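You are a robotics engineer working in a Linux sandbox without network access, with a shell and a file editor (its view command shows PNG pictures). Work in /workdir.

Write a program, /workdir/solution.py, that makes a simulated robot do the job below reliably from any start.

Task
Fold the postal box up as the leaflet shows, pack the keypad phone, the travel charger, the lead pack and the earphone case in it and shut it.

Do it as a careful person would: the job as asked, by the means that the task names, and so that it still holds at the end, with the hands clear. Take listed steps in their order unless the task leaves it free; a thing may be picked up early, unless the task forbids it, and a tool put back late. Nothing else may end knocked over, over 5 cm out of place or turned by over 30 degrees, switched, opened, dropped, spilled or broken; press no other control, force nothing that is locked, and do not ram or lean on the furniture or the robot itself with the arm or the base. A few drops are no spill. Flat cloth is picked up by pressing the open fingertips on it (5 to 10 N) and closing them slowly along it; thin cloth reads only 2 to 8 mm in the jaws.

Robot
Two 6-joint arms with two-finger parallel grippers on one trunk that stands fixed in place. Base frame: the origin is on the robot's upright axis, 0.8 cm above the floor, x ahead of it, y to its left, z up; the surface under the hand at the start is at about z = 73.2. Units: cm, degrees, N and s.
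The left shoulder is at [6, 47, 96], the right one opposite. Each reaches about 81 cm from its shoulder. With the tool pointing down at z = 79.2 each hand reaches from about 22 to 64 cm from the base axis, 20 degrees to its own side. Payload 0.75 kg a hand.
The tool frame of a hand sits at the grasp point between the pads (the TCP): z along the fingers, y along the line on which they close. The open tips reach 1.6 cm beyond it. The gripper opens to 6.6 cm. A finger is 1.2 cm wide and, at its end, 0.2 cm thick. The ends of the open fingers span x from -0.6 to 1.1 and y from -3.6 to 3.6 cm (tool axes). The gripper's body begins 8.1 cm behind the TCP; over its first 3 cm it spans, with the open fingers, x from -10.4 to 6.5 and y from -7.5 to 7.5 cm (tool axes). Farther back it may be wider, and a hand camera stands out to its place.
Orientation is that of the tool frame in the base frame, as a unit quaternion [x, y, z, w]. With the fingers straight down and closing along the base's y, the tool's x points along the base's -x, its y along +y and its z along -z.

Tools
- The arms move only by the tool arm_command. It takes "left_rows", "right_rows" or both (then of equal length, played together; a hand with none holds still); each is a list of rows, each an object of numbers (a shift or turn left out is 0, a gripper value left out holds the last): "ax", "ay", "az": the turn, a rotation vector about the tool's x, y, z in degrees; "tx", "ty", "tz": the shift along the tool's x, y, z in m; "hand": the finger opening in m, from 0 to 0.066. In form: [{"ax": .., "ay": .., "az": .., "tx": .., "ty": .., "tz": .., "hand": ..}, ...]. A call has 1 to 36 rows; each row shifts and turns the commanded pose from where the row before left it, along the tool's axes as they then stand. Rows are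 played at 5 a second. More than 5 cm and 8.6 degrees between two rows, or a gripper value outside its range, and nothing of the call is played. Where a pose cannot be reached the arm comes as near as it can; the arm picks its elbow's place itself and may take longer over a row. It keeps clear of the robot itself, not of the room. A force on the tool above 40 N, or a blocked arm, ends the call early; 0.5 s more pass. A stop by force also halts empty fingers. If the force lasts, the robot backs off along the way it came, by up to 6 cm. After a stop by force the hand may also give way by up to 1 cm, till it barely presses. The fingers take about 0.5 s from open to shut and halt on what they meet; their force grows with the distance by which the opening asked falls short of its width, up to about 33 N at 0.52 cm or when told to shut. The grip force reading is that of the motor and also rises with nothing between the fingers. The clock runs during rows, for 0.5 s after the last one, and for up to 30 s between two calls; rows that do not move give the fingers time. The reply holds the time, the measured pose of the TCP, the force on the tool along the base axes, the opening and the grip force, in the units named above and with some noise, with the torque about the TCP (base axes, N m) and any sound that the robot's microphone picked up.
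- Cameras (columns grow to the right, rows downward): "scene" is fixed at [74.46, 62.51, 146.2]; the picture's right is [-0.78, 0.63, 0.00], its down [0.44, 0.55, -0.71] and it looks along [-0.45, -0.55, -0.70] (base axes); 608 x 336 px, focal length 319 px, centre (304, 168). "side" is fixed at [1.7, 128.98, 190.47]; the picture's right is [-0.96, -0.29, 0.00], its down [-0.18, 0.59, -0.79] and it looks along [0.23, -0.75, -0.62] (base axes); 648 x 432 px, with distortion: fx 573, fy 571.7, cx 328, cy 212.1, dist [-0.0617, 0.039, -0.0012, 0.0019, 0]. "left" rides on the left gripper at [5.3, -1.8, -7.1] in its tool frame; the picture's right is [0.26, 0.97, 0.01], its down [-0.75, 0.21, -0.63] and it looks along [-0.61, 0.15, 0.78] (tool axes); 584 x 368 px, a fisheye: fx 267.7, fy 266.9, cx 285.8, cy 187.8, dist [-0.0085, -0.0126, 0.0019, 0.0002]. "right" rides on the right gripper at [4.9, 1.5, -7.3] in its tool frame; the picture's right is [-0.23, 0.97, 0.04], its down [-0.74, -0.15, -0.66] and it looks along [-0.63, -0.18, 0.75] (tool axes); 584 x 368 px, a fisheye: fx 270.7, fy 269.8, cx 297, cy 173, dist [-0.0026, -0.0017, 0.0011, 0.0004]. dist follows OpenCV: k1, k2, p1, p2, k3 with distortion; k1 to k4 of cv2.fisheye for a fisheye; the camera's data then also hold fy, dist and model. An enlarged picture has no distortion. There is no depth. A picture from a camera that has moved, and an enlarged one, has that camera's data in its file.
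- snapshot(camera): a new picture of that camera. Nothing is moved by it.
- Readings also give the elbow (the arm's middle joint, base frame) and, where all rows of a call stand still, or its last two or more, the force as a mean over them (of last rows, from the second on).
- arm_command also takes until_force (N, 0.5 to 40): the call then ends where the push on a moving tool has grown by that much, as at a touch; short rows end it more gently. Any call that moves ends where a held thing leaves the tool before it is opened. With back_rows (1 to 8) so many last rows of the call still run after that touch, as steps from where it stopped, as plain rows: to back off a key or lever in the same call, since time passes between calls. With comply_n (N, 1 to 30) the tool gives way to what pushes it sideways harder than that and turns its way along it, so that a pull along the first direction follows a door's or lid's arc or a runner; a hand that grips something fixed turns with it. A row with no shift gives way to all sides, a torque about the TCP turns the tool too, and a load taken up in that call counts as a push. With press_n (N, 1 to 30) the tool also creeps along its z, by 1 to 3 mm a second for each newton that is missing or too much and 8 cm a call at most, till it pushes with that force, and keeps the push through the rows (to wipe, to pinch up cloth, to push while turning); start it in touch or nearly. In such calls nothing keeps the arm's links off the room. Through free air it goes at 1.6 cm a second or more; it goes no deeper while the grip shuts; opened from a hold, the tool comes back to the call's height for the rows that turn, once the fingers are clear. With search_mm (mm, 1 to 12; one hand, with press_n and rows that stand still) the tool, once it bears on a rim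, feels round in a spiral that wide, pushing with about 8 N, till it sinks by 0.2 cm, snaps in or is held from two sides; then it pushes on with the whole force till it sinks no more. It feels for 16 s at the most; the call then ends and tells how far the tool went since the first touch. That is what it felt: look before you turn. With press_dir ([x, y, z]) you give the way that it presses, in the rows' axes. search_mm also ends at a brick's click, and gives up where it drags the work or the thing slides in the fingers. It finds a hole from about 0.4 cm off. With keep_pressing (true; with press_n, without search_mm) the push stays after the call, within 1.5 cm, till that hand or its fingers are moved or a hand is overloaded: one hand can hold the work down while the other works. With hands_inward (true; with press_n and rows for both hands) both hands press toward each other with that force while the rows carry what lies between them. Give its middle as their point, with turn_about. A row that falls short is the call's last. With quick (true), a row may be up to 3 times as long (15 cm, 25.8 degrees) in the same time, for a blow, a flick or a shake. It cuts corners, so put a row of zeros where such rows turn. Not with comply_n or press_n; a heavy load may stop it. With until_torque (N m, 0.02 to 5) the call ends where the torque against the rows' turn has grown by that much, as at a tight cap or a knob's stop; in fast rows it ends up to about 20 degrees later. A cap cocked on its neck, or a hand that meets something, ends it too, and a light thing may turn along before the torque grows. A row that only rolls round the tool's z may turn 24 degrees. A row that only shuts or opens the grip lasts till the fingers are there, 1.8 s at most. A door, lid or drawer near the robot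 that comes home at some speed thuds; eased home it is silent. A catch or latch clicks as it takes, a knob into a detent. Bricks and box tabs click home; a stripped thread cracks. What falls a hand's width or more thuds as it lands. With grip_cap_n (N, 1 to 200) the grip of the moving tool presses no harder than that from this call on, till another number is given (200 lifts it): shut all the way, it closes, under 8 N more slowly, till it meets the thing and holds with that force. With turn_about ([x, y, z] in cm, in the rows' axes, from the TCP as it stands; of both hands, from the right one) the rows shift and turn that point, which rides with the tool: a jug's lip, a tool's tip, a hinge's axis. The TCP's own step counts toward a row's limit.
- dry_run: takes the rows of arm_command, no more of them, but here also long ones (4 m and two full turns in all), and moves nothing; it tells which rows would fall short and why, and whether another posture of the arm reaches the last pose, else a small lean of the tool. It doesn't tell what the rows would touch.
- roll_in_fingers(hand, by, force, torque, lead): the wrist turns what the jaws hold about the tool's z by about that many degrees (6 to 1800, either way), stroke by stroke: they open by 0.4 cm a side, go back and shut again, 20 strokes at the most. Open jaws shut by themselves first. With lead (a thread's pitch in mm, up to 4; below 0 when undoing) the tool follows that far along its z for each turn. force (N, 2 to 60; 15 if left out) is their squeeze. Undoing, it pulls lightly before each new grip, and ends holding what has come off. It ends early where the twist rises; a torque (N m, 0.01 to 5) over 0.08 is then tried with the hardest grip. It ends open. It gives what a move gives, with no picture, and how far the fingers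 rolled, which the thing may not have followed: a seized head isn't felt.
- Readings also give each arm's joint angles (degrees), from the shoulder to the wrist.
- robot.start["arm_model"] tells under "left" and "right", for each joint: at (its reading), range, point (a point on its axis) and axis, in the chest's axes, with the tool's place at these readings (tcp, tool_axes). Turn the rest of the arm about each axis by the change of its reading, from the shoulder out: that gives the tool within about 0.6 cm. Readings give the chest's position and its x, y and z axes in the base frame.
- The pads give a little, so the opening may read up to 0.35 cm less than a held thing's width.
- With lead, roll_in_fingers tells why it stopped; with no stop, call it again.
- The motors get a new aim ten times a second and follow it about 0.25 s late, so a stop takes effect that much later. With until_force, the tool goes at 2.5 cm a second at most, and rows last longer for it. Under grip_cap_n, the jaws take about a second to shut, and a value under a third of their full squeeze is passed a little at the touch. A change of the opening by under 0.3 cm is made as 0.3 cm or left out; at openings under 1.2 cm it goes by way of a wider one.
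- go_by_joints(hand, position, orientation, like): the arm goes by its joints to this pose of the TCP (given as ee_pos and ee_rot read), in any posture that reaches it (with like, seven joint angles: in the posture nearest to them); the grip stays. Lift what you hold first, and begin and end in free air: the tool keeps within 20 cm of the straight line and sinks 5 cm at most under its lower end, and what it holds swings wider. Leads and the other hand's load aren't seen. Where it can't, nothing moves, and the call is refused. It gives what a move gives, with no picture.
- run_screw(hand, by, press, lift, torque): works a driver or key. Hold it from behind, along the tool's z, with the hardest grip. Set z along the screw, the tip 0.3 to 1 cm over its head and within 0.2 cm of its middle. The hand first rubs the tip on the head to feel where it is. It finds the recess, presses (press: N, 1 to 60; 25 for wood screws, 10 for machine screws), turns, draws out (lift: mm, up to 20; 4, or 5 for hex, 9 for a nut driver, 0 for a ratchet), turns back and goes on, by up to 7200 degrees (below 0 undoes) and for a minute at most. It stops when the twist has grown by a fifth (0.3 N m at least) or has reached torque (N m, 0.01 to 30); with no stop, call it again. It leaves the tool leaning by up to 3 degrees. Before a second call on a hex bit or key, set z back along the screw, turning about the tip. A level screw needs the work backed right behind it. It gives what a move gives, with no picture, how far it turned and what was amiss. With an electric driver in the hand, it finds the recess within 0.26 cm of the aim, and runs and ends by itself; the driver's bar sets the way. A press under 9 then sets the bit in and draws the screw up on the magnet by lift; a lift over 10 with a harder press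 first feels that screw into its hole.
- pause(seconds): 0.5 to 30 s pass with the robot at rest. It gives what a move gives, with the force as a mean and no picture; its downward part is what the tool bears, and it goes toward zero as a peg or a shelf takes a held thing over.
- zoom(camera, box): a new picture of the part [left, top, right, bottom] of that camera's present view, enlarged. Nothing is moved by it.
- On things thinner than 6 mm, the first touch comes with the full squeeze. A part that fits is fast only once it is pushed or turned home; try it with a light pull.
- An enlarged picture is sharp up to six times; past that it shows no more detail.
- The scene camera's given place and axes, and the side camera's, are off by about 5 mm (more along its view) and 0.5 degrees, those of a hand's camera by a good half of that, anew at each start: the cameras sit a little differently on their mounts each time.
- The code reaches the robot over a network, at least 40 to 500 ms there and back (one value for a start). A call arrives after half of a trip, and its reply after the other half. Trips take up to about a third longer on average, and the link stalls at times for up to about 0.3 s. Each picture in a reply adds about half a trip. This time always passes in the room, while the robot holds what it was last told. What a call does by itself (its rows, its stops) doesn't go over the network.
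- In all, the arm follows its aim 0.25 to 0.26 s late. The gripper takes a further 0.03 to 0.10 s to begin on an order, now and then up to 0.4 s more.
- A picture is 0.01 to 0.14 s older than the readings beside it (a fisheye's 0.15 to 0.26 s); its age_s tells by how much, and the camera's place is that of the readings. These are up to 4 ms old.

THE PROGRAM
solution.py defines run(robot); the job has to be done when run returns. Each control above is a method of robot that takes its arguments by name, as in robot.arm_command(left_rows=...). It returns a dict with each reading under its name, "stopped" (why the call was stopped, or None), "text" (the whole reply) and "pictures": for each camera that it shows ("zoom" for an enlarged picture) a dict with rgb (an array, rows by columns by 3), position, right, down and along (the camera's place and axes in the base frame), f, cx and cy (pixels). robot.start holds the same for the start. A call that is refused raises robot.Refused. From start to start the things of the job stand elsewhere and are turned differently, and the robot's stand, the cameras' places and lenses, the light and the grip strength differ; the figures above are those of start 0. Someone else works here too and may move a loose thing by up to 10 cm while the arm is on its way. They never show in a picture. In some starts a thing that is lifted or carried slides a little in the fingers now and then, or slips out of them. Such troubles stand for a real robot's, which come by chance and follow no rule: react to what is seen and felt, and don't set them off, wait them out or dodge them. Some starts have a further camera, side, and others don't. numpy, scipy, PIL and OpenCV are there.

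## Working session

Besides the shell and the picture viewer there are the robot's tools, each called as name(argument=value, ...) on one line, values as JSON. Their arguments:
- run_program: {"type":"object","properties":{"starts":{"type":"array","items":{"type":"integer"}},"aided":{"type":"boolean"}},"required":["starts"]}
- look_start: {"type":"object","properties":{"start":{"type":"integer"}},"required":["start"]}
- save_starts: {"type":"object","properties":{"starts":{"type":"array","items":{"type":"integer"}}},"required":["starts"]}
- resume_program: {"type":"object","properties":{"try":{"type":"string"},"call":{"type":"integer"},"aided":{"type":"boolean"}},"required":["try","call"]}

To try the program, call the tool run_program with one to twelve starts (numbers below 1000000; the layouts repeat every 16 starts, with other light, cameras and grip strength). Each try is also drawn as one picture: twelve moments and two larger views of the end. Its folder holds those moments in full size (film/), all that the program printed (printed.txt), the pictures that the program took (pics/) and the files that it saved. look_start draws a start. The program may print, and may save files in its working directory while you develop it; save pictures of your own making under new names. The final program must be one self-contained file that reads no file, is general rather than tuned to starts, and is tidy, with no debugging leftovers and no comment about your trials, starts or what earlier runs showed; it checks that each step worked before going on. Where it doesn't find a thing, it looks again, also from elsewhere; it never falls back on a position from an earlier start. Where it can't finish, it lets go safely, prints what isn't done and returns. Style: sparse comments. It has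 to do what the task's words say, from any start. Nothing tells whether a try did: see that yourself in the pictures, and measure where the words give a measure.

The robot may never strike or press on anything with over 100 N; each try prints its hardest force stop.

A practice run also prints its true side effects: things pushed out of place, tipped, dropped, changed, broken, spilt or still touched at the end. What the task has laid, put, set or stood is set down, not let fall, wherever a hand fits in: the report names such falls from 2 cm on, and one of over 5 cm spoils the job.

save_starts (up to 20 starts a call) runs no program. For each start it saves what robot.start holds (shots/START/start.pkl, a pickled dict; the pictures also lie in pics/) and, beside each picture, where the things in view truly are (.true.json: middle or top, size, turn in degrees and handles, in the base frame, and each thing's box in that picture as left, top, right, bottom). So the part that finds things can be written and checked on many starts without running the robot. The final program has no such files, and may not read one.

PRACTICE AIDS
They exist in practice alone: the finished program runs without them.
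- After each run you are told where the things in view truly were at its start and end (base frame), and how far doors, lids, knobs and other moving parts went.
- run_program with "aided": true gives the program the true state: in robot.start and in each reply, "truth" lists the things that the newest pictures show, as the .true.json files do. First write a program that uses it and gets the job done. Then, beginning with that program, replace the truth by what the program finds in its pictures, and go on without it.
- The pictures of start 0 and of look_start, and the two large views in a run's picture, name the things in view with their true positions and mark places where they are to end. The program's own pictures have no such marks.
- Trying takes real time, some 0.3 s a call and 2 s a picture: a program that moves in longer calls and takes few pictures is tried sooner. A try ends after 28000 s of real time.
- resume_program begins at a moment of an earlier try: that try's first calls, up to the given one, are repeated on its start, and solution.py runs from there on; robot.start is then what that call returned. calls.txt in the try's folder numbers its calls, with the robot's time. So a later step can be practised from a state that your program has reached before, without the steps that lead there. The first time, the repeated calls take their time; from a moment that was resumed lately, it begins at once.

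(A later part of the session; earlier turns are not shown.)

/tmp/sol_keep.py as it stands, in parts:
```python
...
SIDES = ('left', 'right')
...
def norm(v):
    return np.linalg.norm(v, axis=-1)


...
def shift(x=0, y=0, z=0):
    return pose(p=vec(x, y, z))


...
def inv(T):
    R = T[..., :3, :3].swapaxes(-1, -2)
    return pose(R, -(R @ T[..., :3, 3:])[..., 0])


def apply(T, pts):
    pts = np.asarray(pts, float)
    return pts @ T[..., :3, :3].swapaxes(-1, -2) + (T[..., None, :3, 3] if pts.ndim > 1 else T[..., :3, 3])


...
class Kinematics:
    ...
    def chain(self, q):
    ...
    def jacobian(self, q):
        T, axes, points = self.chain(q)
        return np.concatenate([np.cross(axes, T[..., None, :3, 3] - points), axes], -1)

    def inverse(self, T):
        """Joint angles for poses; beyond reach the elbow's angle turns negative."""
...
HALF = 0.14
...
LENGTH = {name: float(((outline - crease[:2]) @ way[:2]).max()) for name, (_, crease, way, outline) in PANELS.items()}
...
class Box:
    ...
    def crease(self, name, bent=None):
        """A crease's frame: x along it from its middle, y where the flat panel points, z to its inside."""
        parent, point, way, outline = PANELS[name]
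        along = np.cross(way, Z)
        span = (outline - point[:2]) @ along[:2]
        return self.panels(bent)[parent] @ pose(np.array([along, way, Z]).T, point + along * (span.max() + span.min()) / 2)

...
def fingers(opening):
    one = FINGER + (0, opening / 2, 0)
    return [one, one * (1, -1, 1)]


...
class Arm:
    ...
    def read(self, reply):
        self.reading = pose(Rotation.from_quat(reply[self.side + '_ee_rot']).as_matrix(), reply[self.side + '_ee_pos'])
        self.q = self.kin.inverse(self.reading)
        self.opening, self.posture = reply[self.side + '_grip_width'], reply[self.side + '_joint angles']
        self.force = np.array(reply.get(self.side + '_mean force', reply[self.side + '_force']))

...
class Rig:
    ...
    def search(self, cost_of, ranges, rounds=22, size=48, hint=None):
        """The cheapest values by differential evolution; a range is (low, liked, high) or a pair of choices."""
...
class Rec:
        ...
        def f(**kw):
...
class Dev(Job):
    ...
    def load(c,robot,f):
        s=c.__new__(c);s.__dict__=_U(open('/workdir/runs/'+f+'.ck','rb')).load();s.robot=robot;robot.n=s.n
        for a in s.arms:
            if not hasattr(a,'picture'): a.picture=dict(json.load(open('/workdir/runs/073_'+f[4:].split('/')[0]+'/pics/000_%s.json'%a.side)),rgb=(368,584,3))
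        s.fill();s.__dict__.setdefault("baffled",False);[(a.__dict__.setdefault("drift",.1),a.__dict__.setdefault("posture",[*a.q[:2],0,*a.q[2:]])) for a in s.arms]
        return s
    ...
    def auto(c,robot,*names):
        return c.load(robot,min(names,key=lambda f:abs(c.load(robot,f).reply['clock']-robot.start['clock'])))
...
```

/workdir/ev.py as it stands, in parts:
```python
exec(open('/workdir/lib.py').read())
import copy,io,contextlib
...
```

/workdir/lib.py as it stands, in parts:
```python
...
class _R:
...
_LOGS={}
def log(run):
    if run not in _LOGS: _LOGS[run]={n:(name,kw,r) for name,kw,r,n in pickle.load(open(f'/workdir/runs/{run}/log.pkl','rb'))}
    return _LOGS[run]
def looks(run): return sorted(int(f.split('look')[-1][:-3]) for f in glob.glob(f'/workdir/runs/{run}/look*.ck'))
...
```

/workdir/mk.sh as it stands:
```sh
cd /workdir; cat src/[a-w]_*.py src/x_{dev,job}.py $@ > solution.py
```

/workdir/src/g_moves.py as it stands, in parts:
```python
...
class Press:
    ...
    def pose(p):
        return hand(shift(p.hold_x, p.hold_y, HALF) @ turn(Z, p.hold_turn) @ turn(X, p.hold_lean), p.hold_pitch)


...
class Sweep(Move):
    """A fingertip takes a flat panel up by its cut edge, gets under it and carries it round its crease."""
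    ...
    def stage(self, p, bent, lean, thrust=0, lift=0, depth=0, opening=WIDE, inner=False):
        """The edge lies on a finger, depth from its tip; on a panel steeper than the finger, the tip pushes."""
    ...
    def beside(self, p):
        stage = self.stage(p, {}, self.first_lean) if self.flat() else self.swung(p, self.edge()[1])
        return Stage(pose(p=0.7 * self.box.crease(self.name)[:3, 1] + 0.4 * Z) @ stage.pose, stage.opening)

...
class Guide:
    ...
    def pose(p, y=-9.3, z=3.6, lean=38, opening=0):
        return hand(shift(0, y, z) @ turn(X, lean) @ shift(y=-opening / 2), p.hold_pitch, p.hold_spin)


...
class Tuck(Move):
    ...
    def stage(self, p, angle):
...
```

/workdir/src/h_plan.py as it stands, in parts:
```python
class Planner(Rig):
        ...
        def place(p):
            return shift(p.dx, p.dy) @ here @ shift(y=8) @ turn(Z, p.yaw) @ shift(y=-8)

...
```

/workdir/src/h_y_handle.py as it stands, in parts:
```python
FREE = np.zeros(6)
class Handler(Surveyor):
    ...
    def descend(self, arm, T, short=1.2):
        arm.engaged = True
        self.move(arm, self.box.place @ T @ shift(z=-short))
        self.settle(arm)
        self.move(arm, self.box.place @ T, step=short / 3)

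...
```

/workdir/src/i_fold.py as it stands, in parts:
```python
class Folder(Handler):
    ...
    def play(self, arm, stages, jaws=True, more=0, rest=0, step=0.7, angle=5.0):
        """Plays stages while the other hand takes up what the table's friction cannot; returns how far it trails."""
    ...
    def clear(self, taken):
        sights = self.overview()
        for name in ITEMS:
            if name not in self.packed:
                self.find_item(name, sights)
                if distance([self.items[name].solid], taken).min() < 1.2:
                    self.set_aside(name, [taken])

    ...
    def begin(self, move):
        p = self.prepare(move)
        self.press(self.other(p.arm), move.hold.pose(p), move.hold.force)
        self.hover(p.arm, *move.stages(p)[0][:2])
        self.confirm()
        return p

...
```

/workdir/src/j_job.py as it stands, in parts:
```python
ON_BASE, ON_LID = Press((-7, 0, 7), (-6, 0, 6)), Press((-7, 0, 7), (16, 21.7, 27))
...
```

```bash
cd /workdir; cat > lifts.py <<'E'
exec(open('/workdir/lib.py').read())
rows=[]
for run in sys.argv[1:]:
    run=run.split('/')[-1]
    try: L=log(run)
    except Exception: continue
    lines=open(f'/workdir/runs/{run}/dev.txt').read().split('\n')+['']*4;out=[]
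    for i,l in enumerate(lines):
        w=l.split();n=None
        if l.startswith('CK'): name=w[3];kind=w[2];ck=int(w[1]);k=0
        if l.startswith(' plan'): side=w[-1];fault=w[-3]
        if l.startswith('  look'): lk=int(w[1])
        if w[:1]==['.'] and w[2]=='e' and kind in('Sweep','Roll','Lid') and lines[i+1].split()[:1]==['.'] and lines[i+1].split()[2]!='e' and lines[i+2].split()[2:3]==['e']:
            n=int(w[1]);res=re.search(re.escape(name)+r'=(\S+?)/',lines[i+3]);res=res and res[1]
        if l.startswith('trying again: stopped') and kind in('Sweep','Roll','Lid') and lines[i-1].startswith('  look'):
            n=min(m for m in L if m>lk and L[m][2].get('stopped'));res='STOP'
        if n:
            J=Dev.load(_R(),f'{run}/look{max(m for m in looks(run) if m<n)}');a=J.arms[SIDES.index(side)];a.read(L[n-1][2])
            C=J.box.place@J.box.crease(name);tips=apply(inv(C)@a.pose,np.vstack([f[[0,2]] for f in fingers(a.opening)]));tip=tips[tips[:,1].argmax()]
            Jm=a.kin.jacobian(a.q);lever=apply(C,tip)-a.pose[:3,3];Jt=Jm[:,:3]+np.cross(Jm[:,3:],lever)
            K=C[:3,:3].T@np.linalg.inv(Jt.T@(Jt/a.STIFFNESS[:,None]))@C[:3,:3];f=-K[1]
            last={'front':10.1,'back':21.19}.get(name,LENGTH[name])
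            a.read(L[n][2]);t2=apply(inv(C)@a.pose,np.vstack([f[[0,2]] for f in fingers(a.opening)]));t2=t2[t2[:,2].argmin()]
            k+=1;rows.append((-f[2]/norm(f[:2]),run[-3:],n,name,side[0],k,f.round(0),'Kz %.0f'%K[2,2],'gap %.2f z %.2f'%(tip[1]-last,tips[:,2].min()+HALF),'then %.2f %.2f'%(t2[1]-last,t2[2]+HALF),(a.force@C[:3,:3]).round(),res))
    _LOGS.clear()
for r in sorted(rows,key=lambda r:r[0]): print('%.2f'%r[0],*r[1:])
E
python3 lifts.py runs/089_* runs/093_* runs/094_start148 runs/094_start157 | tr -s ' '
```

```text
-0.87 107 472 wing- r 1 [ 4. -4. 5.] Kz 17 gap 0.82 z 0.45 then -0.06 0.13 [8. 8. 2.] 16
-0.85 114 544 wing- r 1 [ 5. -4. 6.] Kz 16 gap 0.35 z 0.33 then -0.44 -0.00 [12. 5. 2.] 3
-0.83 114 554 wing- r 2 [ 5. -4. 5.] Kz 15 gap 0.83 z 0.75 then -0.69 0.38 [10. 7. 2.] 41
-0.81 118 152 side- l 1 [-5. -3. 4.] Kz 16 gap 0.57 z 0.37 then -0.27 0.10 [-10. 7. 3.] 4
-0.80 118 162 side- l 2 [-5. -3. 4.] Kz 15 gap 0.66 z 0.99 then -2.11 0.35 [-9. 2. 2.] 34
-0.80 148 89 side- r 1 [ 5. -3. 5.] Kz 16 gap 0.82 z 0.55 then -0.19 0.07 [11. 5. 3.] 13
-0.80 132 91 side- r 1 [ 4. -3. 4.] Kz 15 gap 0.92 z 0.56 then -0.09 0.08 [14. 6. 5.] 12
-0.79 110 638 wing- r 1 [ 5. -4. 5.] Kz 15 gap 0.82 z 0.39 then -0.08 0.04 [12. 7. 4.] 14
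-0.79 111 182 side- l 1 [-4. -3. 4.] Kz 14 gap 0.57 z 0.22 then -0.02 0.10 [-13. 7. 5.] 12
-0.77 109 660 wing- r 1 [ 5. -3. 4.] Kz 15 gap 0.85 z 0.55 then 0.11 0.16 [11. 6. 3.] 12
-0.77 157 521 wing- r 2 [ 3. -4. 4.] Kz 12 gap 0.42 z 0.93 then -0.66 0.49 [14. 5. 2.] 17
-0.76 157 512 wing- r 1 [ 3. -4. 4.] Kz 12 gap 1.14 z 0.68 then -0.27 0.26 [12. 1. 2.] -1
-0.76 114 125 side- r 1 [ 3. -2. 3.] Kz 15 gap 0.77 z 0.44 then -0.11 -0.02 [14. 9. 4.] 13
-0.74 105 1088 wing- r 2 [ 4. -7. 6.] Kz 10 gap 0.33 z 0.86 then -0.94 0.07 [5. 2. 2.] 29
-0.73 107 79 side- r 1 [ 5. -4. 4.] Kz 12 gap 0.89 z 0.36 then -0.08 0.25 [13. 3. 1.] 13
-0.73 105 571 side- l 1 [-5. -4. 5.] Kz 12 gap 0.79 z -0.02 then -0.11 0.06 [-13. 5. 2.] 3
-0.72 105 1078 wing- r 1 [ 4. -7. 5.] Kz 10 gap 0.64 z 0.82 then -0.63 0.08 [ 5. -3. 2.] 1
-0.71 105 581 side- l 2 [-5. -4. 5.] Kz 12 gap 0.58 z 1.02 then -1.52 0.50 [-13. -0. 2.] 38
-0.71 116 79 side- r 1 [ 8. -4. 6.] Kz 17 gap 0.91 z 0.47 then 0.03 0.12 [8. 7. 3.] 14
-0.71 112 720 wing+ l 1 [-6. -7. 6.] Kz 11 gap 0.81 z 0.48 then 0.01 0.12 [-10. 1. 3.] 15
-0.71 111 602 wing- r 1 [ 5. -4. 5.] Kz 11 gap 1.05 z 0.47 then 0.13 0.17 [12. 1. 3.] 3
-0.70 137 914 wing- r 1 [ 5. -6. 6.] Kz 11 gap 0.77 z 0.64 then -0.19 0.16 [ 9. -0. 2.] -8
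-0.70 137 954 wing- r 5 [ 5. -6. 6.] Kz 11 gap 0.45 z 0.65 then -0.10 0.40 [10. -1. 2.] -6
-0.70 137 924 wing- r 2 [ 5. -6. 6.] Kz 11 gap 0.35 z 0.62 then -0.44 0.39 [11. 3. 2.] -7
-0.70 137 934 wing- r 3 [ 5. -6. 6.] Kz 11 gap 0.40 z 0.82 then -0.33 0.57 [ 9. -2. 1.] -6
-0.69 137 944 wing- r 4 [ 5. -6. 6.] Kz 10 gap 0.78 z 0.87 then -0.09 0.68 [11. 1. 2.] -7
-0.69 111 612 wing- r 2 [ 5. -5. 5.] Kz 11 gap 1.12 z 1.11 then -2.80 0.50 [12. -5. 3.] 27
-0.69 138 247 side- l 1 [-7. -7. 7.] Kz 12 gap 0.66 z 0.62 then -0.29 0.03 [-8. 1. 3.] 14
-0.69 108 618 wing- r 1 [ 6. -6. 6.] Kz 11 gap 0.42 z 0.39 then -0.43 0.17 [11. 1. 3.] 10
-0.69 132 851 wing- r 1 [ 7. -5. 6.] Kz 13 gap 0.88 z 0.38 then 0.01 0.07 [9. 5. 2.] 12
-0.68 137 983 wing- r 1 [ 5. -6. 6.] Kz 10 gap 0.54 z 0.48 then -0.23 0.17 [8. 1. 2.] 2
-0.68 129 174 side- l 1 [-6. -4. 5.] Kz 13 gap 0.61 z 0.67 then -0.38 0.17 [-14. 3. 3.] 5
-0.68 109 145 side- r 1 [ 6. -7. 6.] Kz 11 gap 0.86 z 0.54 then 0.06 0.20 [8. 1. 2.] 14
-0.68 112 202 side+ r 1 [ 6. -3. 4.] Kz 15 gap 0.84 z 0.40 then -0.14 -0.05 [11. 5. 4.] 7
-0.68 129 184 side- l 2 [-6. -4. 5.] Kz 13 gap 0.53 z 1.22 then -1.16 0.61 [-13. 1. 2.] 32
-0.68 137 993 wing- r 2 [ 5. -6. 6.] Kz 10 gap 0.69 z 0.74 then -0.27 0.31 [10. 2. 3.] 33
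-0.66 137 83 side- l 1 [-8. -5. 6.] Kz 14 gap 1.05 z 0.34 then -0.17 0.04 [-10. 5. 5.] 8
-0.66 110 198 side- r 1 [ 6. -7. 6.] Kz 10 gap 0.65 z 0.46 then -0.09 0.08 [ 8. -1. 3.] 7
-0.66 131 463 wing- r 1 [ 4. -7. 5.] Kz 9 gap 0.95 z 0.20 then -0.02 0.09 [ 8. -2. 4.] 11
-0.65 136 216 side- r 1 [ 7. -5. 5.] Kz 11 gap 0.60 z 0.64 then -0.48 0.20 [16. -1. 3.] 6
-0.65 133 654 side- l 1 [-6. -6. 6.] Kz 10 gap 0.76 z 0.50 then -0.09 0.20 [-13. -0. 2.] -5
-0.64 133 1088 wing- r 1 [ 6. -6. 6.] Kz 10 gap 0.78 z 0.55 then -0.11 0.09 [13. -1. 2.] 5
-0.64 133 1098 wing- r 2 [ 6. -6. 5.] Kz 10 gap 0.80 z 1.14 then -1.14 0.42 [13. -3. 3.] 34
-0.63 143 672 wing- r 1 [ 8. -6. 6.] Kz 12 gap 0.52 z 0.42 then -0.41 0.09 [9. 4. 2.] 33
-0.63 143 189 side- l 1 [-8. -6. 6.] Kz 11 gap 0.75 z 0.49 then -0.32 0.01 [-13. -1. 4.] 8
-0.63 135 186 side- r 1 [ 6. -7. 6.] Kz 9 gap 0.90 z 0.57 then -0.12 0.16 [10. -3. 6.] 13
-0.62 108 215 side- l 1 [-7. -7. 6.] Kz 10 gap 0.74 z 0.65 then -0.24 0.16 [-14. -3. 4.] 8
-0.62 138 706 wing- r 1 [ 8. -7. 6.] Kz 11 gap 0.78 z 0.43 then -0.04 0.11 [13. -0. 5.] 13
-0.62 131 84 side- l 1 [-5. -7. 5.] Kz 8 gap 0.92 z 0.62 then 0.08 0.08 [-8. -3. 4.] 12
-0.61 157 85 side- r 1 [ 7. -6. 6.] Kz 10 gap 0.52 z 0.43 then 0.01 0.18 [9. 3. 2.] 4
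-0.60 157 95 side- r 2 [ 7. -7. 6.] Kz 9 gap 1.07 z 1.21 then -1.48 0.43 [14. -6. 4.] 33
0.43 148 542 front l 2 [ 2. -3. -2.] Kz 13 gap 0.55 z 0.61 then -0.37 0.25 [2. 7. 4.] 11
0.45 148 532 front l 1 [ 2. -3. -2.] Kz 14 gap 0.60 z 0.54 then -0.22 0.17 [1. 5. 4.] -1
0.45 107 394 front l 1 [ 1. -2. -1.] Kz 13 gap 0.82 z 0.48 then -0.19 0.04 [-2. 6. 3.] 8
0.51 131 405 front l 1 [ 2. -2. -1.] Kz 12 gap 0.62 z 0.39 then -0.23 0.10 [-0. 8. 5.] 6
0.51 135 705 wing+ l 2 [ 1. -6. -3.] Kz 9 gap 0.46 z 0.95 then -0.13 0.03 [ 3. 3. -1.] 20
0.52 136 779 flap r 1 [ 2. -6. -3.] Kz 8 gap 0.51 z 0.68 then -0.32 -0.01 [6. 4. 0.] 28
0.52 157 161 side+ l 1 [-2. -5. -3.] Kz 9 gap 0.79 z 0.51 then 0.01 0.02 [-7. 7. -0.] 19
0.52 135 694 wing+ l 1 [ 1. -6. -3.] Kz 9 gap 0.33 z 0.86 then -0.17 0.02 [ 4. -0. -3.] -1
0.53 138 751 flap r 1 [-2. -4. -2.] Kz 10 gap 0.64 z 0.65 then -0.64 0.09 [-8. 12. -3.] 30
0.54 138 573 front l 2 [ 2. -2. -2.] Kz 12 gap 0.52 z 1.16 then -0.92 0.41 [11. 2. -6.] 17
0.54 138 562 front l 1 [ 2. -2. -2.] Kz 12 gap 0.67 z 0.42 then -0.19 0.05 [ 5. 6. -1.] 1
0.54 114 467 front l 1 [ 2. -3. -2.] Kz 14 gap 0.86 z 0.58 then -0.13 0.18 [0. 7. 3.] 8
0.55 110 79 side+ l 1 [-2. -4. -2.] Kz 11 gap 0.23 z 0.59 then -1.26 0.07 [-8. 7. -5.] 2
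0.55 133 1140 flap r 1 [-2. -4. -2.] Kz 13 gap 0.63 z 0.52 then -1.21 0.03 [-8. 5. -6.] 20
0.55 109 246 side+ l 3 [-3. -5. -3.] Kz 9 gap -0.33 z 0.83 then -1.00 0.02 [-7. 2. -3.] 17
0.55 135 777 flap l 1 [-1. -6. -3.] Kz 9 gap 0.25 z 0.86 then -0.31 0.05 [-2. 1. -1.] 20
0.56 110 89 side+ l 2 [-2. -4. -2.] Kz 11 gap -0.33 z 0.98 then -2.91 0.24 [-9. 1. -8.] 21
0.56 105 1011 front l 1 [ 2. -3. -2.] Kz 14 gap 0.74 z 0.46 then -0.13 0.15 [0. 6. 4.] 2
0.56 112 656 wing- r 2 [ 5. -3. -3.] Kz 8 gap 0.71 z 1.34 then -0.27 0.11 [12. 3. -3.] 31
0.56 109 238 side+ l 2 [-3. -4. -3.] Kz 9 gap 0.07 z 0.69 then -0.69 -0.01 [-9. 9. -0.] -0
0.57 108 575 wing+ l 1 [-3. -4. -3.] Kz 8 gap 0.58 z 0.64 then -0.20 0.09 [-6. 9. 3.] 12
0.57 109 229 side+ l 1 [-3. -4. -3.] Kz 10 gap 0.77 z 0.51 then -0.19 0.01 [-10. 5. -2.] -0
0.57 148 784 wing+ l 1 [ 0. -4. -2.] Kz 24 gap 1.09 z 0.38 then 0.60 0.02 [-1. 0. 0.] STOP
0.57 131 629 flap r 1 [-0. -6. -3.] Kz 9 gap 0.69 z 0.64 then -0.13 0.02 [ 3. 4. -2.] 22
0.57 105 1214 flap r 1 [-2. -4. -3.] Kz 11 gap 0.21 z 0.75 then -0.75 0.04 [-9. 12. -0.] 22
0.58 129 671 flap r 1 [-2. -4. -3.] Kz 11 gap 0.67 z 0.60 then -0.59 0.08 [-8. 12. -4.] 29
0.58 112 646 wing- r 1 [ 5. -3. -3.] Kz 8 gap 0.68 z 0.49 then 0.05 0.12 [8. 8. 2.] 6
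0.58 109 619 wing+ l 1 [-2. -5. -3.] Kz 10 gap 0.81 z 0.32 then -0.14 0.02 [-7. 1. -1.] 22
0.58 105 1021 front l 2 [ 2. -3. -2.] Kz 14 gap 0.38 z 0.83 then -1.26 0.49 [ 6. -0. -2.] 16
0.58 135 257 side+ l 1 [-3. -5. -3.] Kz 9 gap 0.75 z 0.67 then -0.10 0.02 [-9. 2. -2.] 17
0.58 108 668 flap r 2 [-2. -4. -2.] Kz 12 gap -0.25 z 0.56 then -2.97 0.26 [-8. 7. -8.] 31
0.58 148 1190 flap r 1 [ 3. -5. -4.] Kz 7 gap 0.77 z 0.91 then -0.33 0.11 [3. 7. 2.] 42
0.59 148 1114 flap r 1 [ 3. -5. -4.] Kz 8 gap 0.61 z 0.62 then -0.05 -0.01 [-6. 13. 0.] STOP
0.59 136 686 wing+ l 1 [ 1. -4. -3.] Kz 10 gap 0.57 z 0.55 then -0.31 0.07 [ 8. 11. -1.] 14
0.59 135 650 wing- r 1 [-1. -3. -2.] Kz 26 gap 0.96 z 0.52 then 0.10 0.11 [ 2. 18. 8.] 22
0.60 148 160 side+ l 1 [-4. -5. -4.] Kz 8 gap 0.62 z 0.65 then -0.04 0.05 [-3. 6. 3.] 10
0.60 110 576 wing+ l 1 [-3. -4. -3.] Kz 9 gap 0.56 z 0.59 then -0.22 0.01 [-6. 7. 3.] 10
0.61 143 501 front l 2 [ 2. -4. -3.] Kz 14 gap 0.49 z 0.71 then -0.35 -0.02 [ 7. -1. -7.] 12
0.61 143 490 front l 1 [ 2. -4. -3.] Kz 14 gap 0.48 z 0.63 then -0.31 0.01 [ 7. -0. -6.] -1
0.61 111 683 wing+ l 1 [-3. -4. -3.] Kz 9 gap 0.73 z 0.44 then -0.20 0.07 [-7. 7. 3.] 28
0.61 111 118 side+ r 2 [ 3. -3. -3.] Kz 10 gap 0.39 z 1.02 then -0.55 0.06 [ 8. 12. -2.] 33
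0.61 108 659 flap r 1 [-2. -4. -3.] Kz 13 gap 0.55 z 0.55 then -1.27 0.17 [-6. 7. -7.] -0
0.62 148 1068 wing- r 3 [-3. -2. -2.] Kz 10 gap 0.49 z 1.31 then -0.49 0.08 [-11. 9. -2.] 35
0.62 148 1139 flap r 1 [ 3. -6. -4.] Kz 7 gap 0.60 z 0.51 then -0.09 0.00 [-4. 6. 2.] STOP
0.62 111 108 side+ r 1 [ 3. -3. -3.] Kz 10 gap 0.68 z 0.58 then -0.24 0.06 [ 5. 11. 1.] 2
0.62 118 596 wing+ l 1 [ 1. -5. -3.] Kz 12 gap 0.75 z 0.59 then -0.12 0.06 [4. 3. 0.] 20
0.63 148 1058 wing- r 2 [-3. -2. -2.] Kz 10 gap 0.46 z 0.76 then -0.18 0.18 [-2. 12. 0.] 7
0.63 105 646 side+ r 1 [-0. -5. -3.] Kz 12 gap 0.60 z 0.47 then -0.20 0.06 [-3. 2. -2.] 15
0.63 132 163 side+ l 1 [-4. -5. -4.] Kz 8 gap 0.93 z 0.23 then -0.03 0.03 [-3. 5. 4.] 7
0.63 148 1048 wing- r 1 [-3. -2. -2.] Kz 10 gap 0.83 z 0.37 then -0.01 0.05 [-7. 11. 0.] 2
0.63 111 520 front l 1 [ 2. -3. -2.] Kz 15 gap 0.57 z 0.45 then -0.11 0.08 [ 6. 3. -3.] 6
0.63 133 1045 wing+ l 1 [-3. -4. -3.] Kz 9 gap 0.61 z 0.48 then -0.26 0.02 [-5. 10. 4.] 8
0.64 131 545 wing+ r 3 [ 3. -4. -3.] Kz 11 gap -0.53 z 0.91 then -1.25 0.01 [ 6. 4. -2.] 16
0.64 108 129 side+ r 1 [ 3. -3. -3.] Kz 10 gap 0.77 z 0.61 then -0.19 -0.04 [ 8. 10. 2.] 7
0.64 148 1002 wing+ l 1 [ 0. -4. -2.] Kz 23 gap 0.59 z 0.34 then -0.43 0.10 [ 0. 12. 10.] 23
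0.64 148 808 wing+ l 1 [ 0. -4. -3.] Kz 26 gap 0.75 z 0.31 then 0.59 0.02 [-2. 3. 1.] STOP
0.64 112 762 flap l 1 [ 2. -3. -2.] Kz 15 gap 0.38 z 0.56 then -0.96 0.10 [ 7. 16. -2.] 27
0.65 148 867 wing+ l 1 [ 0. -4. -3.] Kz 25 gap 0.68 z 0.24 then 0.64 0.01 [ 1. -1. 2.] STOP
0.65 157 593 wing+ l 2 [-2. -5. -4.] Kz 9 gap 0.65 z 0.94 then -0.33 0.07 [ 1. 11. 4.] 38
0.65 129 520 wing+ l 1 [ 0. -5. -3.] Kz 15 gap 0.76 z 0.51 then -0.18 0.13 [ 1. 3. -2.] 9
0.66 148 759 wing+ l 1 [ 0. -4. -3.] Kz 25 gap 1.15 z 0.33 then 0.90 0.00 [-1. -3. -1.] STOP
0.66 131 537 wing+ r 2 [ 3. -3. -3.] Kz 11 gap -0.13 z 0.83 then -1.91 0.01 [10. 8. -5.] -0
0.66 148 843 wing+ l 1 [ 0. -4. -3.] Kz 25 gap 0.81 z 0.33 then 0.82 0.01 [-2. 2. 2.] STOP
0.66 157 583 wing+ l 1 [-2. -5. -4.] Kz 9 gap 0.76 z 0.22 then -0.10 0.07 [ 3. 12. 11.] 4
0.66 148 892 wing+ l 1 [ 0. -4. -3.] Kz 27 gap 1.07 z 0.35 then 0.70 0.06 [-0. -2. -1.] STOP
0.66 133 485 side+ l 3 [-3. -3. -3.] Kz 10 gap 0.37 z 0.90 then -0.46 0.04 [-7. 7. -2.] 8
0.66 143 596 wing+ l 2 [-3. -4. -3.] Kz 10 gap 0.11 z 1.34 then -1.83 0.30 [-12. -1. -8.] 42
0.67 148 977 wing+ l 1 [ 0. -4. -3.] Kz 27 gap 0.84 z 0.33 then 0.76 0.02 [-2. 4. 2.] STOP
0.67 131 173 side+ r 1 [ 3. -4. -3.] Kz 10 gap 0.60 z 0.66 then -0.13 0.03 [5. 9. 2.] 10
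0.67 105 1171 wing+ l 1 [-3. -3. -3.] Kz 12 gap 0.57 z 0.54 then -0.33 0.06 [-8. 13. 1.] 30
0.67 107 621 flap r 1 [-1. -4. -3.] Kz 17 gap 0.67 z 0.58 then -0.68 0.18 [-1. 7. -4.] 26
0.67 133 476 side+ l 2 [-3. -3. -3.] Kz 10 gap 0.35 z 0.78 then -0.68 0.03 [-8. 10. -2.] -0
0.67 114 668 flap r 1 [-2. -4. -3.] Kz 13 gap 0.42 z 0.40 then -0.40 -0.04 [-7. 16. 2.] 14
0.67 107 554 wing+ l 2 [-4. -5. -4.] Kz 9 gap 0.53 z 0.71 then -0.11 0.17 [ 2. 14. 7.] 9
0.67 148 942 wing+ l 1 [ 0. -4. -3.] Kz 26 gap 0.71 z 0.44 then 0.36 0.05 [-0. -2. 0.] STOP
0.67 107 545 wing+ l 1 [-4. -5. -4.] Kz 9 gap 0.74 z 0.55 then -0.06 0.14 [ 1. 10. 3.] 3
0.67 131 527 wing+ r 1 [ 3. -3. -3.] Kz 12 gap 0.61 z 0.51 then -0.30 0.00 [ 8. 8. -4.] -1
0.68 132 571 front l 1 [ 1. -5. -3.] Kz 15 gap 0.60 z 0.53 then -0.08 0.02 [ 2. -5. -6.] -1
0.68 138 658 wing+ l 1 [-3. -4. -3.] Kz 12 gap 0.62 z 0.63 then -0.22 -0.02 [-8. 8. -4.] 12
0.68 133 466 side+ l 1 [-3. -3. -3.] Kz 11 gap 0.53 z 0.52 then -0.55 0.05 [-7. 10. 1.] -0
0.68 143 718 flap r 1 [-1. -5. -4.] Kz 13 gap 0.52 z 0.28 then -0.34 0.04 [-6. 10. 2.] 8
0.69 137 202 side+ r 2 [ 2. -3. -2.] Kz 15 gap -0.66 z 0.56 then -2.65 0.05 [10. 8. -5.] 1
0.69 112 138 side- l 2 [-3. -3. -3.] Kz 11 gap 0.20 z 0.95 then -0.73 0.04 [-8. 12. -0.] 31
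0.69 137 221 side+ r 4 [ 2. -4. -3.] Kz 14 gap 0.58 z 0.78 then -1.58 0.02 [ 8. 6. -4.] 22
0.69 132 1007 back r 1 [-9. -6. -8.] Kz 17 gap 1.09 z 0.40 then -0.84 0.13 [-4. 0. 4.] 13
0.69 132 582 front l 2 [ 1. -5. -3.] Kz 15 gap 0.63 z 0.51 then -0.29 0.22 [ 3. -5. -5.] 10
0.70 143 585 wing+ l 1 [-3. -4. -3.] Kz 11 gap 0.77 z 0.20 then -0.09 0.03 [-5. 9. 7.] 7
0.70 143 141 side+ r 3 [ 3. -4. -3.] Kz 11 gap -0.56 z 0.84 then -1.33 0.03 [2. 7. 3.] 12
0.70 137 1035 flap r 1 [-2. -4. -3.] Kz 17 gap 0.43 z 0.71 then -0.99 0.09 [-6. 10. -8.] 36
0.70 110 681 flap r 1 [-1. -5. -3.] Kz 15 gap 0.68 z 0.28 then -1.08 0.12 [-3. -1. -8.] 4
0.70 137 211 side+ r 3 [ 2. -3. -3.] Kz 15 gap -0.80 z 0.73 then -1.73 0.03 [ 5. 8. -1.] 3
0.70 112 128 side- l 1 [-3. -3. -3.] Kz 11 gap 0.63 z 0.43 then -0.12 0.02 [-5. 13. 3.] 4
0.70 114 626 wing+ l 2 [-3. -3. -3.] Kz 11 gap 0.30 z 1.10 then -0.60 0.02 [-4. 14. 3.] 36
0.71 110 690 flap r 2 [-1. -5. -3.] Kz 15 gap -0.31 z 0.80 then -1.38 0.19 [-7. 9. -8.] 30
0.71 137 731 wing+ r 1 [ 2. -4. -3.] Kz 16 gap 0.91 z 0.26 then -0.15 0.05 [ 7. 6. -3.] 1
0.71 109 710 flap r 2 [-1. -5. -4.] Kz 14 gap 0.11 z 0.85 then -0.77 0.18 [-6. 2. -8.] 25
0.71 137 194 side+ r 1 [ 2. -3. -3.] Kz 15 gap 0.38 z 0.71 then -0.92 0.04 [ 8. 10. -1.] 1
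0.71 137 770 wing+ r 5 [ 2. -4. -3.] Kz 16 gap 0.21 z 0.56 then -1.04 0.04 [ 6. 0. -7.] 19
0.71 148 917 wing+ l 1 [-0. -4. -3.] Kz 29 gap 1.03 z 0.26 then 0.80 -0.01 [-2. -2. -1.] STOP
0.71 107 598 flap r 1 [-1. -4. -3.] Kz 19 gap 0.66 z 0.29 then 0.15 -0.03 [3. 5. 2.] STOP
0.71 111 754 flap r 1 [-1. -5. -3.] Kz 15 gap 0.52 z 0.54 then -0.59 0.09 [-6. 7. -6.] 25
0.72 136 121 side+ r 1 [ 3. -3. -3.] Kz 11 gap 0.71 z 0.58 then -0.34 0.06 [ 8. 9. -1.] 8
0.72 143 130 side+ r 2 [ 3. -4. -3.] Kz 12 gap 0.34 z 0.61 then -1.09 0.02 [ 7. 9. -0.] 0
0.72 114 616 wing+ l 1 [-3. -3. -3.] Kz 11 gap 0.51 z 0.51 then -0.18 0.02 [-6. 13. 0.] 5
0.72 109 702 flap r 1 [-1. -5. -4.] Kz 15 gap 0.78 z 0.55 then -0.37 0.13 [-5. -0. -7.] 3
0.72 143 120 side+ r 1 [ 3. -4. -3.] Kz 12 gap 0.68 z 0.43 then -0.12 0.03 [5. 9. 1.] 0
0.73 137 740 wing+ r 2 [ 2. -4. -3.] Kz 16 gap 0.44 z 0.54 then -1.03 0.07 [ 6. 5. -4.] 1
0.73 132 966 flap r 2 [-2. -2. -2.] Kz 13 gap 0.82 z 0.85 then -0.28 0.18 [-6. 13. -0.] 47
0.73 137 750 wing+ r 3 [ 2. -4. -3.] Kz 16 gap -0.09 z 0.83 then -0.81 0.05 [ 5. 2. -4.] 1
0.74 137 760 wing+ r 4 [ 2. -4. -4.] Kz 16 gap 0.48 z 0.88 then -0.90 0.37 [ 5. 3. -8.] 2
0.74 132 955 flap r 1 [-2. -2. -2.] Kz 13 gap 0.56 z 0.46 then -0.23 0.12 [ 0. 18. 4.] 4
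0.74 138 131 side+ r 2 [ 3. -3. -3.] Kz 12 gap -0.01 z 0.66 then -0.98 0.05 [ 4. 14. 5.] 19
0.75 136 540 front l 1 [ 3. -3. -3.] Kz 12 gap 0.64 z 0.42 then -0.22 0.08 [-1. 8. 7.] 4
0.75 118 87 side+ r 2 [ 3. -3. -3.] Kz 12 gap 0.70 z 1.04 then -0.48 0.04 [ 8. 10. -0.] 31
0.75 109 539 front l 2 [ 2. -4. -3.] Kz 14 gap 0.70 z 0.60 then -0.59 0.43 [ 5. 1. -2.] 10
0.75 138 120 side+ r 1 [ 3. -3. -3.] Kz 12 gap 0.69 z 0.41 then -0.38 0.07 [5. 9. 0.] 1
0.75 133 963 front l 2 [ 2. -4. -4.] Kz 14 gap 0.48 z 0.64 then -0.33 0.07 [ 6. -0. -5.] 12
0.75 133 954 front l 1 [ 2. -4. -3.] Kz 14 gap 0.71 z 0.37 then -0.19 0.05 [ 4. 1. -2.] -0
0.76 135 568 front l 2 [ 3. -3. -3.] Kz 13 gap 0.57 z 0.63 then -1.26 0.54 [2. 2. 3.] 12
0.76 118 79 side+ r 1 [ 3. -3. -3.] Kz 12 gap 0.91 z 0.58 then 0.07 0.07 [7. 9. 1.] 5
0.76 109 530 front l 1 [ 2. -4. -3.] Kz 14 gap 0.76 z 0.60 then -0.17 0.22 [3. 4. 0.] -1
0.76 137 586 front l 3 [ 2. -5. -4.] Kz 14 gap 0.46 z 0.76 then -0.43 0.14 [ 5. -5. -6.] 13
0.77 135 558 front l 1 [ 3. -3. -3.] Kz 13 gap 0.71 z 0.52 then -0.27 0.06 [-1. 6. 7.] 0
0.77 135 843 back l 1 [ 8. -8. -9.] Kz 18 gap 0.87 z 0.56 then -1.06 0.31 [2. 2. 4.] 12
0.77 129 102 side+ r 2 [ 3. -3. -3.] Kz 13 gap 0.52 z 0.52 then -0.61 0.04 [ 4. 13. 5.] 10
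0.77 137 566 front l 1 [ 2. -5. -4.] Kz 14 gap 0.76 z 0.33 then -0.07 0.06 [3. 1. 0.] -1
0.77 137 576 front l 2 [ 2. -5. -4.] Kz 14 gap 0.88 z 0.46 then -0.10 0.08 [ 4. -2. -4.] -1
0.77 107 158 side+ l 2 [-4. -4. -4.] Kz 12 gap 0.58 z 0.87 then -0.55 0.07 [-2. 8. 0.] 18
0.77 118 473 front l 2 [ 3. -4. -4.] Kz 13 gap 0.55 z 0.52 then -0.47 0.23 [ 8. -1. -4.] 11
0.78 157 454 front l 1 [ 2. -2. -2.] Kz 16 gap 1.00 z 0.38 then -0.10 0.13 [-3. 9. 10.] 4
0.78 107 148 side+ l 1 [-4. -4. -4.] Kz 12 gap 0.59 z 0.57 then -0.08 0.05 [ 5. 12. 6.] 4
0.78 118 463 front l 1 [ 3. -4. -4.] Kz 13 gap 0.92 z 0.42 then -0.10 0.12 [ 5. 1. -3.] -0
0.78 107 125 side+ l 1 [-4. -4. -4.] Kz 12 gap 0.85 z 0.41 then 0.44 0.04 [2. 2. 1.] STOP
0.78 130 194 side+ l 2 [-1. -5. -4.] Kz 14 gap 0.85 z 0.40 then -0.16 0.07 [ 0. 4. -2.] 8
0.79 129 91 side+ r 1 [ 3. -3. -4.] Kz 13 gap 0.45 z 0.46 then -0.38 0.04 [ 3. 11. 4.] 2
0.79 130 183 side+ l 1 [-1. -5. -4.] Kz 14 gap 0.93 z 0.38 then -0.10 0.07 [ 1. -0. -6.] 0
0.79 114 707 back r 1 [-11. -16. -16.] Kz 23 gap 0.74 z 0.53 then -0.94 0.55 [-1. -1. 4.] 14
0.80 129 437 front l 1 [ 2. -4. -3.] Kz 16 gap 0.76 z 0.56 then -0.07 0.12 [ 3. 1. -2.] 4
0.81 118 553 wing- r 1 [-2. -2. -2.] Kz 18 gap 0.94 z 0.45 then -0.14 0.09 [ 4. 16. 9.] 11
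0.82 114 80 side+ l 1 [-2. -5. -4.] Kz 13 gap 0.72 z 0.46 then -0.20 0.02 [1. 3. 0.] 8
0.82 112 503 front r 1 [-3. -4. -4.] Kz 14 gap 0.84 z 0.48 then -0.20 0.09 [-2. 4. -2.] 4
0.83 110 497 front l 2 [ 3. -4. -4.] Kz 15 gap 0.38 z 1.10 then -1.23 0.42 [ 7. -3. -5.] 16
0.84 148 602 wing+ r 1 [ 1. -4. -3.] Kz 27 gap 0.66 z 0.41 then -0.76 -0.02 [ 6. 4. -6.] 1
0.84 110 487 front l 1 [ 3. -4. -4.] Kz 15 gap 0.88 z 0.27 then -0.10 0.18 [0. 5. 4.] 3
0.85 108 463 front l 2 [ 3. -3. -3.] Kz 16 gap 0.65 z 0.51 then -0.24 0.11 [-2. 9. 8.] 0
0.85 148 624 wing+ r 3 [ 1. -4. -4.] Kz 26 gap -0.15 z 0.44 then -1.18 -0.04 [ 6. 4. -3.] 1
0.85 129 712 back r 1 [ -6. -17. -16.] Kz 22 gap 0.57 z 0.48 then -0.81 0.41 [-1. -2. 3.] 15
0.85 108 471 front l 3 [ 3. -3. -4.] Kz 16 gap 0.66 z 0.53 then -0.31 0.10 [1. 4. 6.] 11
0.85 108 453 front l 1 [ 3. -3. -3.] Kz 16 gap 0.78 z 0.43 then -0.20 0.09 [-0. 5. 7.] -0
0.85 148 613 wing+ r 2 [ 1. -4. -4.] Kz 27 gap -0.24 z 0.47 then -1.82 0.00 [ 6. 2. -7.] 1
0.86 157 635 flap r 1 [ 1. -4. -3.] Kz 16 gap 0.79 z 0.34 then -0.85 0.07 [ 1. 4. -8.] 21
0.86 143 785 back r 1 [-4. -4. -5.] Kz 13 gap 0.74 z 0.61 then -1.11 0.31 [-2. 1. 3.] 14
0.86 108 706 back r 1 [ -6. -14. -14.] Kz 21 gap 0.60 z 0.60 then -0.89 0.39 [-1. -3. 4.] 14
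0.87 118 708 back r 1 [-7. -7. -9.] Kz 19 gap 0.66 z 0.58 then -0.93 0.17 [-2. 0. 3.] 13
0.87 118 651 flap r 2 [ 2. -5. -4.] Kz 15 gap 0.17 z 0.84 then -1.52 0.05 [ 4. 2. -7.] 26
0.87 132 780 wing+ l 1 [-3. -4. -4.] Kz 16 gap 0.65 z 0.35 then -0.33 0.04 [-2. 4. 2.] 10
0.88 148 635 wing+ r 4 [ 1. -4. -4.] Kz 26 gap 0.64 z 0.39 then -0.39 -0.09 [ 2. -1. 4.] STOP
0.89 118 638 flap r 1 [ 3. -5. -5.] Kz 15 gap 0.68 z 0.44 then -0.71 0.06 [ 5. 1. -7.] 4
0.89 109 770 back r 1 [ -7. -8. -10.] Kz 21 gap 0.96 z 0.58 then -0.68 0.39 [-2. 2. 5.] 14
0.90 111 791 back r 1 [ -4. -15. -14.] Kz 21 gap 0.77 z 0.41 then -0.31 0.33 [-2. -0. 4.] 1
0.90 138 814 back r 1 [-2. -2. -2.] Kz 12 gap 0.62 z 0.46 then -0.83 0.21 [6. 2. 5.] 13
0.90 116 321 side+ r 1 [ 2. -5. -5.] Kz 14 gap 0.90 z 0.38 then 0.08 0.14 [-7. 13. 5.] 10
0.91 133 1201 back r 1 [-3. -3. -4.] Kz 14 gap 0.82 z 0.59 then -1.18 0.36 [-0. 1. 3.] 13
0.92 110 729 back r 1 [ -2. -15. -14.] Kz 21 gap 0.87 z 0.45 then -0.52 0.34 [-1. -1. 4.] 12
0.93 131 687 back r 1 [-2. -2. -3.] Kz 10 gap 0.82 z 0.35 then -1.39 0.25 [-3. 1. 3.] 14
0.94 112 799 back l 1 [ 6. -11. -12.] Kz 22 gap 0.74 z 0.41 then -0.38 0.15 [3. 1. 4.] 7
0.94 137 1073 back r 1 [ -5. -10. -10.] Kz 20 gap 0.82 z 0.43 then -0.64 0.31 [-1. -1. 4.] 21
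0.95 136 874 back r 1 [-5. -7. -8.] Kz 19 gap 0.72 z 0.47 then -0.75 0.22 [-3. 1. 5.] 13
0.96 148 1256 back r 1 [ -5. -10. -11.] Kz 21 gap 0.75 z 0.56 then -0.64 0.33 [-3. -0. 4.] 10
0.97 157 674 back r 1 [ 2. -7. -7.] Kz 16 gap 1.39 z 0.52 then 0.81 0.12 [-1. -3. -4.] STOP
0.99 157 763 back r 1 [-3. -6. -7.] Kz 16 gap 0.73 z 0.41 then -0.33 0.15 [0. 4. 4.] 14
0.99 157 719 back r 1 [ 3. -8. -8.] Kz 17 gap 1.08 z 0.32 then 0.65 0.08 [ 1. 0. -3.] STOP
1.00 105 1275 back r 1 [-5. -7. -9.] Kz 22 gap 0.72 z 0.63 then -0.72 0.38 [-1. 0. 4.] 8
1.04 107 661 back r 1 [ -1. -11. -12.] Kz 21 gap 0.98 z 0.43 then 0.88 0.08 [1. 1. 1.] STOP
1.05 107 682 back r 1 [ -3. -16. -17.] Kz 27 gap 0.94 z 0.55 then 0.98 0.07 [ 1. -2. -2.] STOP
1.05 107 725 back r 1 [-5. -6. -8.] Kz 25 gap 0.90 z 0.41 then 0.02 0.11 [2. 7. 7.] 13
1.07 157 698 back r 1 [ 4. -12. -13.] Kz 24 gap 0.88 z 0.37 then 0.45 0.09 [-1. 2. -3.] STOP
```

```bash
cd /workdir; cat > /tmp/t2.py <<'E'
exec(open('/workdir/lib.py').read())
J=Dev.load(_R(),'094_start148/765');L=log('095_start148');a=J.arms[0]
D=[[0.63,0.01,-0.22,0.11,-0.16,0.15],[0.5,0,-0.19,-0.01,-0.46,-0.32],[0.48,0.55,-0.18,-0.11,-1.15,-0.68],[0.7,0.56,-1.26,1,-1.4,0.18],[1.04,0.48,-1.71,2.08,-1.89,-0.02]]
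ns=sorted(L)[-6:-1]
for n,d in zip(ns,D):
    r=L[n][2];a.read(r);Jm=a.kin.jacobian(a.q);tau=np.radians(d)*a.STIFFNESS
    w=-np.linalg.solve(Jm,tau);W=np.r_[a.force,100*np.array(r['left_moment'])]
    print(n,a.q.round(),'tau',tau/100,'pred',w.round(),'read',W.round(),'read tau',-(Jm@W)/100)
T,axes,pts=a.kin.chain(a.q);print(pts,a.reading, apply(a.reading,[0,3.4,1.65]),apply(a.reading,[0,-3.4,1.65]))
print(r['text'])
E
python3 /tmp/t2.py; ls runs/095_start148/film | head -30
```

```text
783 [ 30.  21. 134.  34.  39.  38.] tau [ 0.47  0.05 -0.87  0.02 -0.1   0.03] pred [ -2.   3.   1. -57. -28.  22.] read [-0.  2.  4.  6. 10.  2.] read tau [ 0.47  0.62 -0.32  0.16 -0.34 -0.06]
784 [ 30.  21. 134.  34.  38.  38.] tau [ 0.38  0.   -0.75 -0.   -0.3  -0.06] pred [ -1.   2.   1. -30.   1.  15.] read [-4.  3.  6.  5. 10. 19.] read tau [-0.08  0.37 -1.9   0.01 -1.23 -0.21]
785 [ 30.  21. 134.  34.  38.  37.] tau [ 0.36  2.54 -0.71 -0.02 -0.74 -0.12] pred [ -4.   4.  11.  -8. -63.  31.] read [-4.  4. 16. 41. 48.  9.] read tau [ 0.09  2.67 -1.19 -0.08 -2.06 -0.31]
786 [ 30.  21. 133.  34.  38.  37.] tau [ 0.53  2.59 -4.99  0.17 -0.9   0.03] pred [ -17.   13.   13. -166. -301.  124.] read [-10.  14.  20.  67.  21. -24.] read tau [ 0.45  1.54 -5.7   1.51 -3.44 -0.02]
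787 [ 30.  22. 133.  34.  39.  38.] tau [ 0.78  2.22 -6.77  0.36 -1.22 -0.  ] pred [ -21.   17.   13. -200. -345.  150.] read [-14.  20.  28.  97.  14. -37.] read tau [ 0.87  2.23 -8.08  2.35 -4.67  0.02]
[[  6.02  47.01  91.18]
 [  6.02  47.01  95.99]
 [ 20.31  38.65 121.7 ]
 [ 27.64  34.36 103.59]
 [ 31.31  32.22  94.54]
 [ 28.24  29.78  84.82]] [[-0.74 -0.6  -0.29 25.46]
 [-0.56  0.8  -0.23 27.57]
 [ 0.37 -0.01 -0.93 76.02]
 [ 0.    0.    0.    1.  ]] [22.92 29.9  74.46] [27.03 24.48 74.52]
clock: 1605.6
left_ee_pos: [25.46, 27.57, 76.02]
left_ee_rot: [-0.312, 0.931, -0.065, -0.179]
left_force: [-14.0, 20.4, 27.5]
left_moment: [0.97, 0.14, -0.37]
left_grip_width: 6.61
left_finger_force: 0.1
left_joint angles: [30.2, 21.6, 0.0, 133.3, 34.0, 38.6, 37.9]
left_elbow: [20.28, 38.6, 121.7]
right_ee_pos: [35.05, 15.21, 76.5]
right_ee_rot: [0.864, -0.387, -0.023, -0.321]
right_force: [5.5, 4.9, 15.0]
right_moment: [0.09, -0.38, 0.1]
right_grip_width: 0.0
right_finger_force: 19.6
right_joint angles: [63.9, 61.9, 0.0, 52.7, 7.6, 28.3, -73.3]
right_elbow: [18.9, -20.69, 104.9]
left joints allow a turn about the tool's z of: [210.0, -130.0]
right joints allow a turn about the tool's z of: [250.0, -100.0]
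chest position: [-0.02, 0.02, 95.99]
chest axes: [[1.0, 0.0, 0.0004], [0.0, 1.0, -0.0001], [-0.0004, 0.0001, 1.0]]
stops so far: 3, the hardest at 44 N
00_0s.png
01_43s.png
02_97s.png
03_154s.png
04_240s.png
05_333s.png
06_511s.png
07_718s.png
08_887s.png
09_1075s.png
10_1385s.png
11_1607s.png
```

```bash
cd /workdir; cat > /tmp/r.py <<'E'
def main(robot):
    s=Dev.auto(robot,'094_start148/765')
    Dev.dump=lambda *a:0;Dev.note=lambda *a:0
    np.set_printoptions(precision=2,suppress=True,linewidth=200)
    move=Sweep(s.box,'wing+',ON_LID,172)
    p=s.begin(move);arm=p.arm
    send=s.send;C=s.box.place@s.box.crease('wing+')
    def state():
        tips=apply(inv(C)@arm.pose,np.vstack([f[:4] for f in fingers(arm.opening)]))
        print('gap %.2f'%(tips[:,1].max()-LENGTH['wing+']-.17),tips[[0,4],2],'F',(arm.force@C[:3,:3]).round(),'q',arm.q,'cmd-q',arm.kin.inverse(arm.command)-arm.q)
    def slow(tracks,rest=0,**o):
        for i in range(len(tracks[arm])):
            send({a:t[i:i+1] for a,t in tracks.items()});state()
    for lean,down,up in ((-4,0,1.0),(-15,6,0),(-4,1.5,0),(-15,1.5,0)):
        print('VAR',lean,down,up);move.first_lean=lean;s.send=send
        s.descend(arm, move.beside(p).pose);state()
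        s.send=slow;thrust=move.thrust*(up==0)
        flat = move.stage(p, {}, move.first_lean, 0, -down);b=move.stage(p, {}, move.first_lean, thrust, -down)
        try: s.play(arm, [flat._replace(pose=shift(z=up-0.4) @ move.beside(p).pose), b._replace(pose=shift(z=up)@b.pose)], step=0.3, angle=3)
        except Failed as e: print(e)
        s.send=send;s.move(arm,arm.goal,FREE);s.move(arm,shift(z=1.5)@arm.goal)
E
bash mk.sh /tmp/r.py
```

```text
(no output)
```

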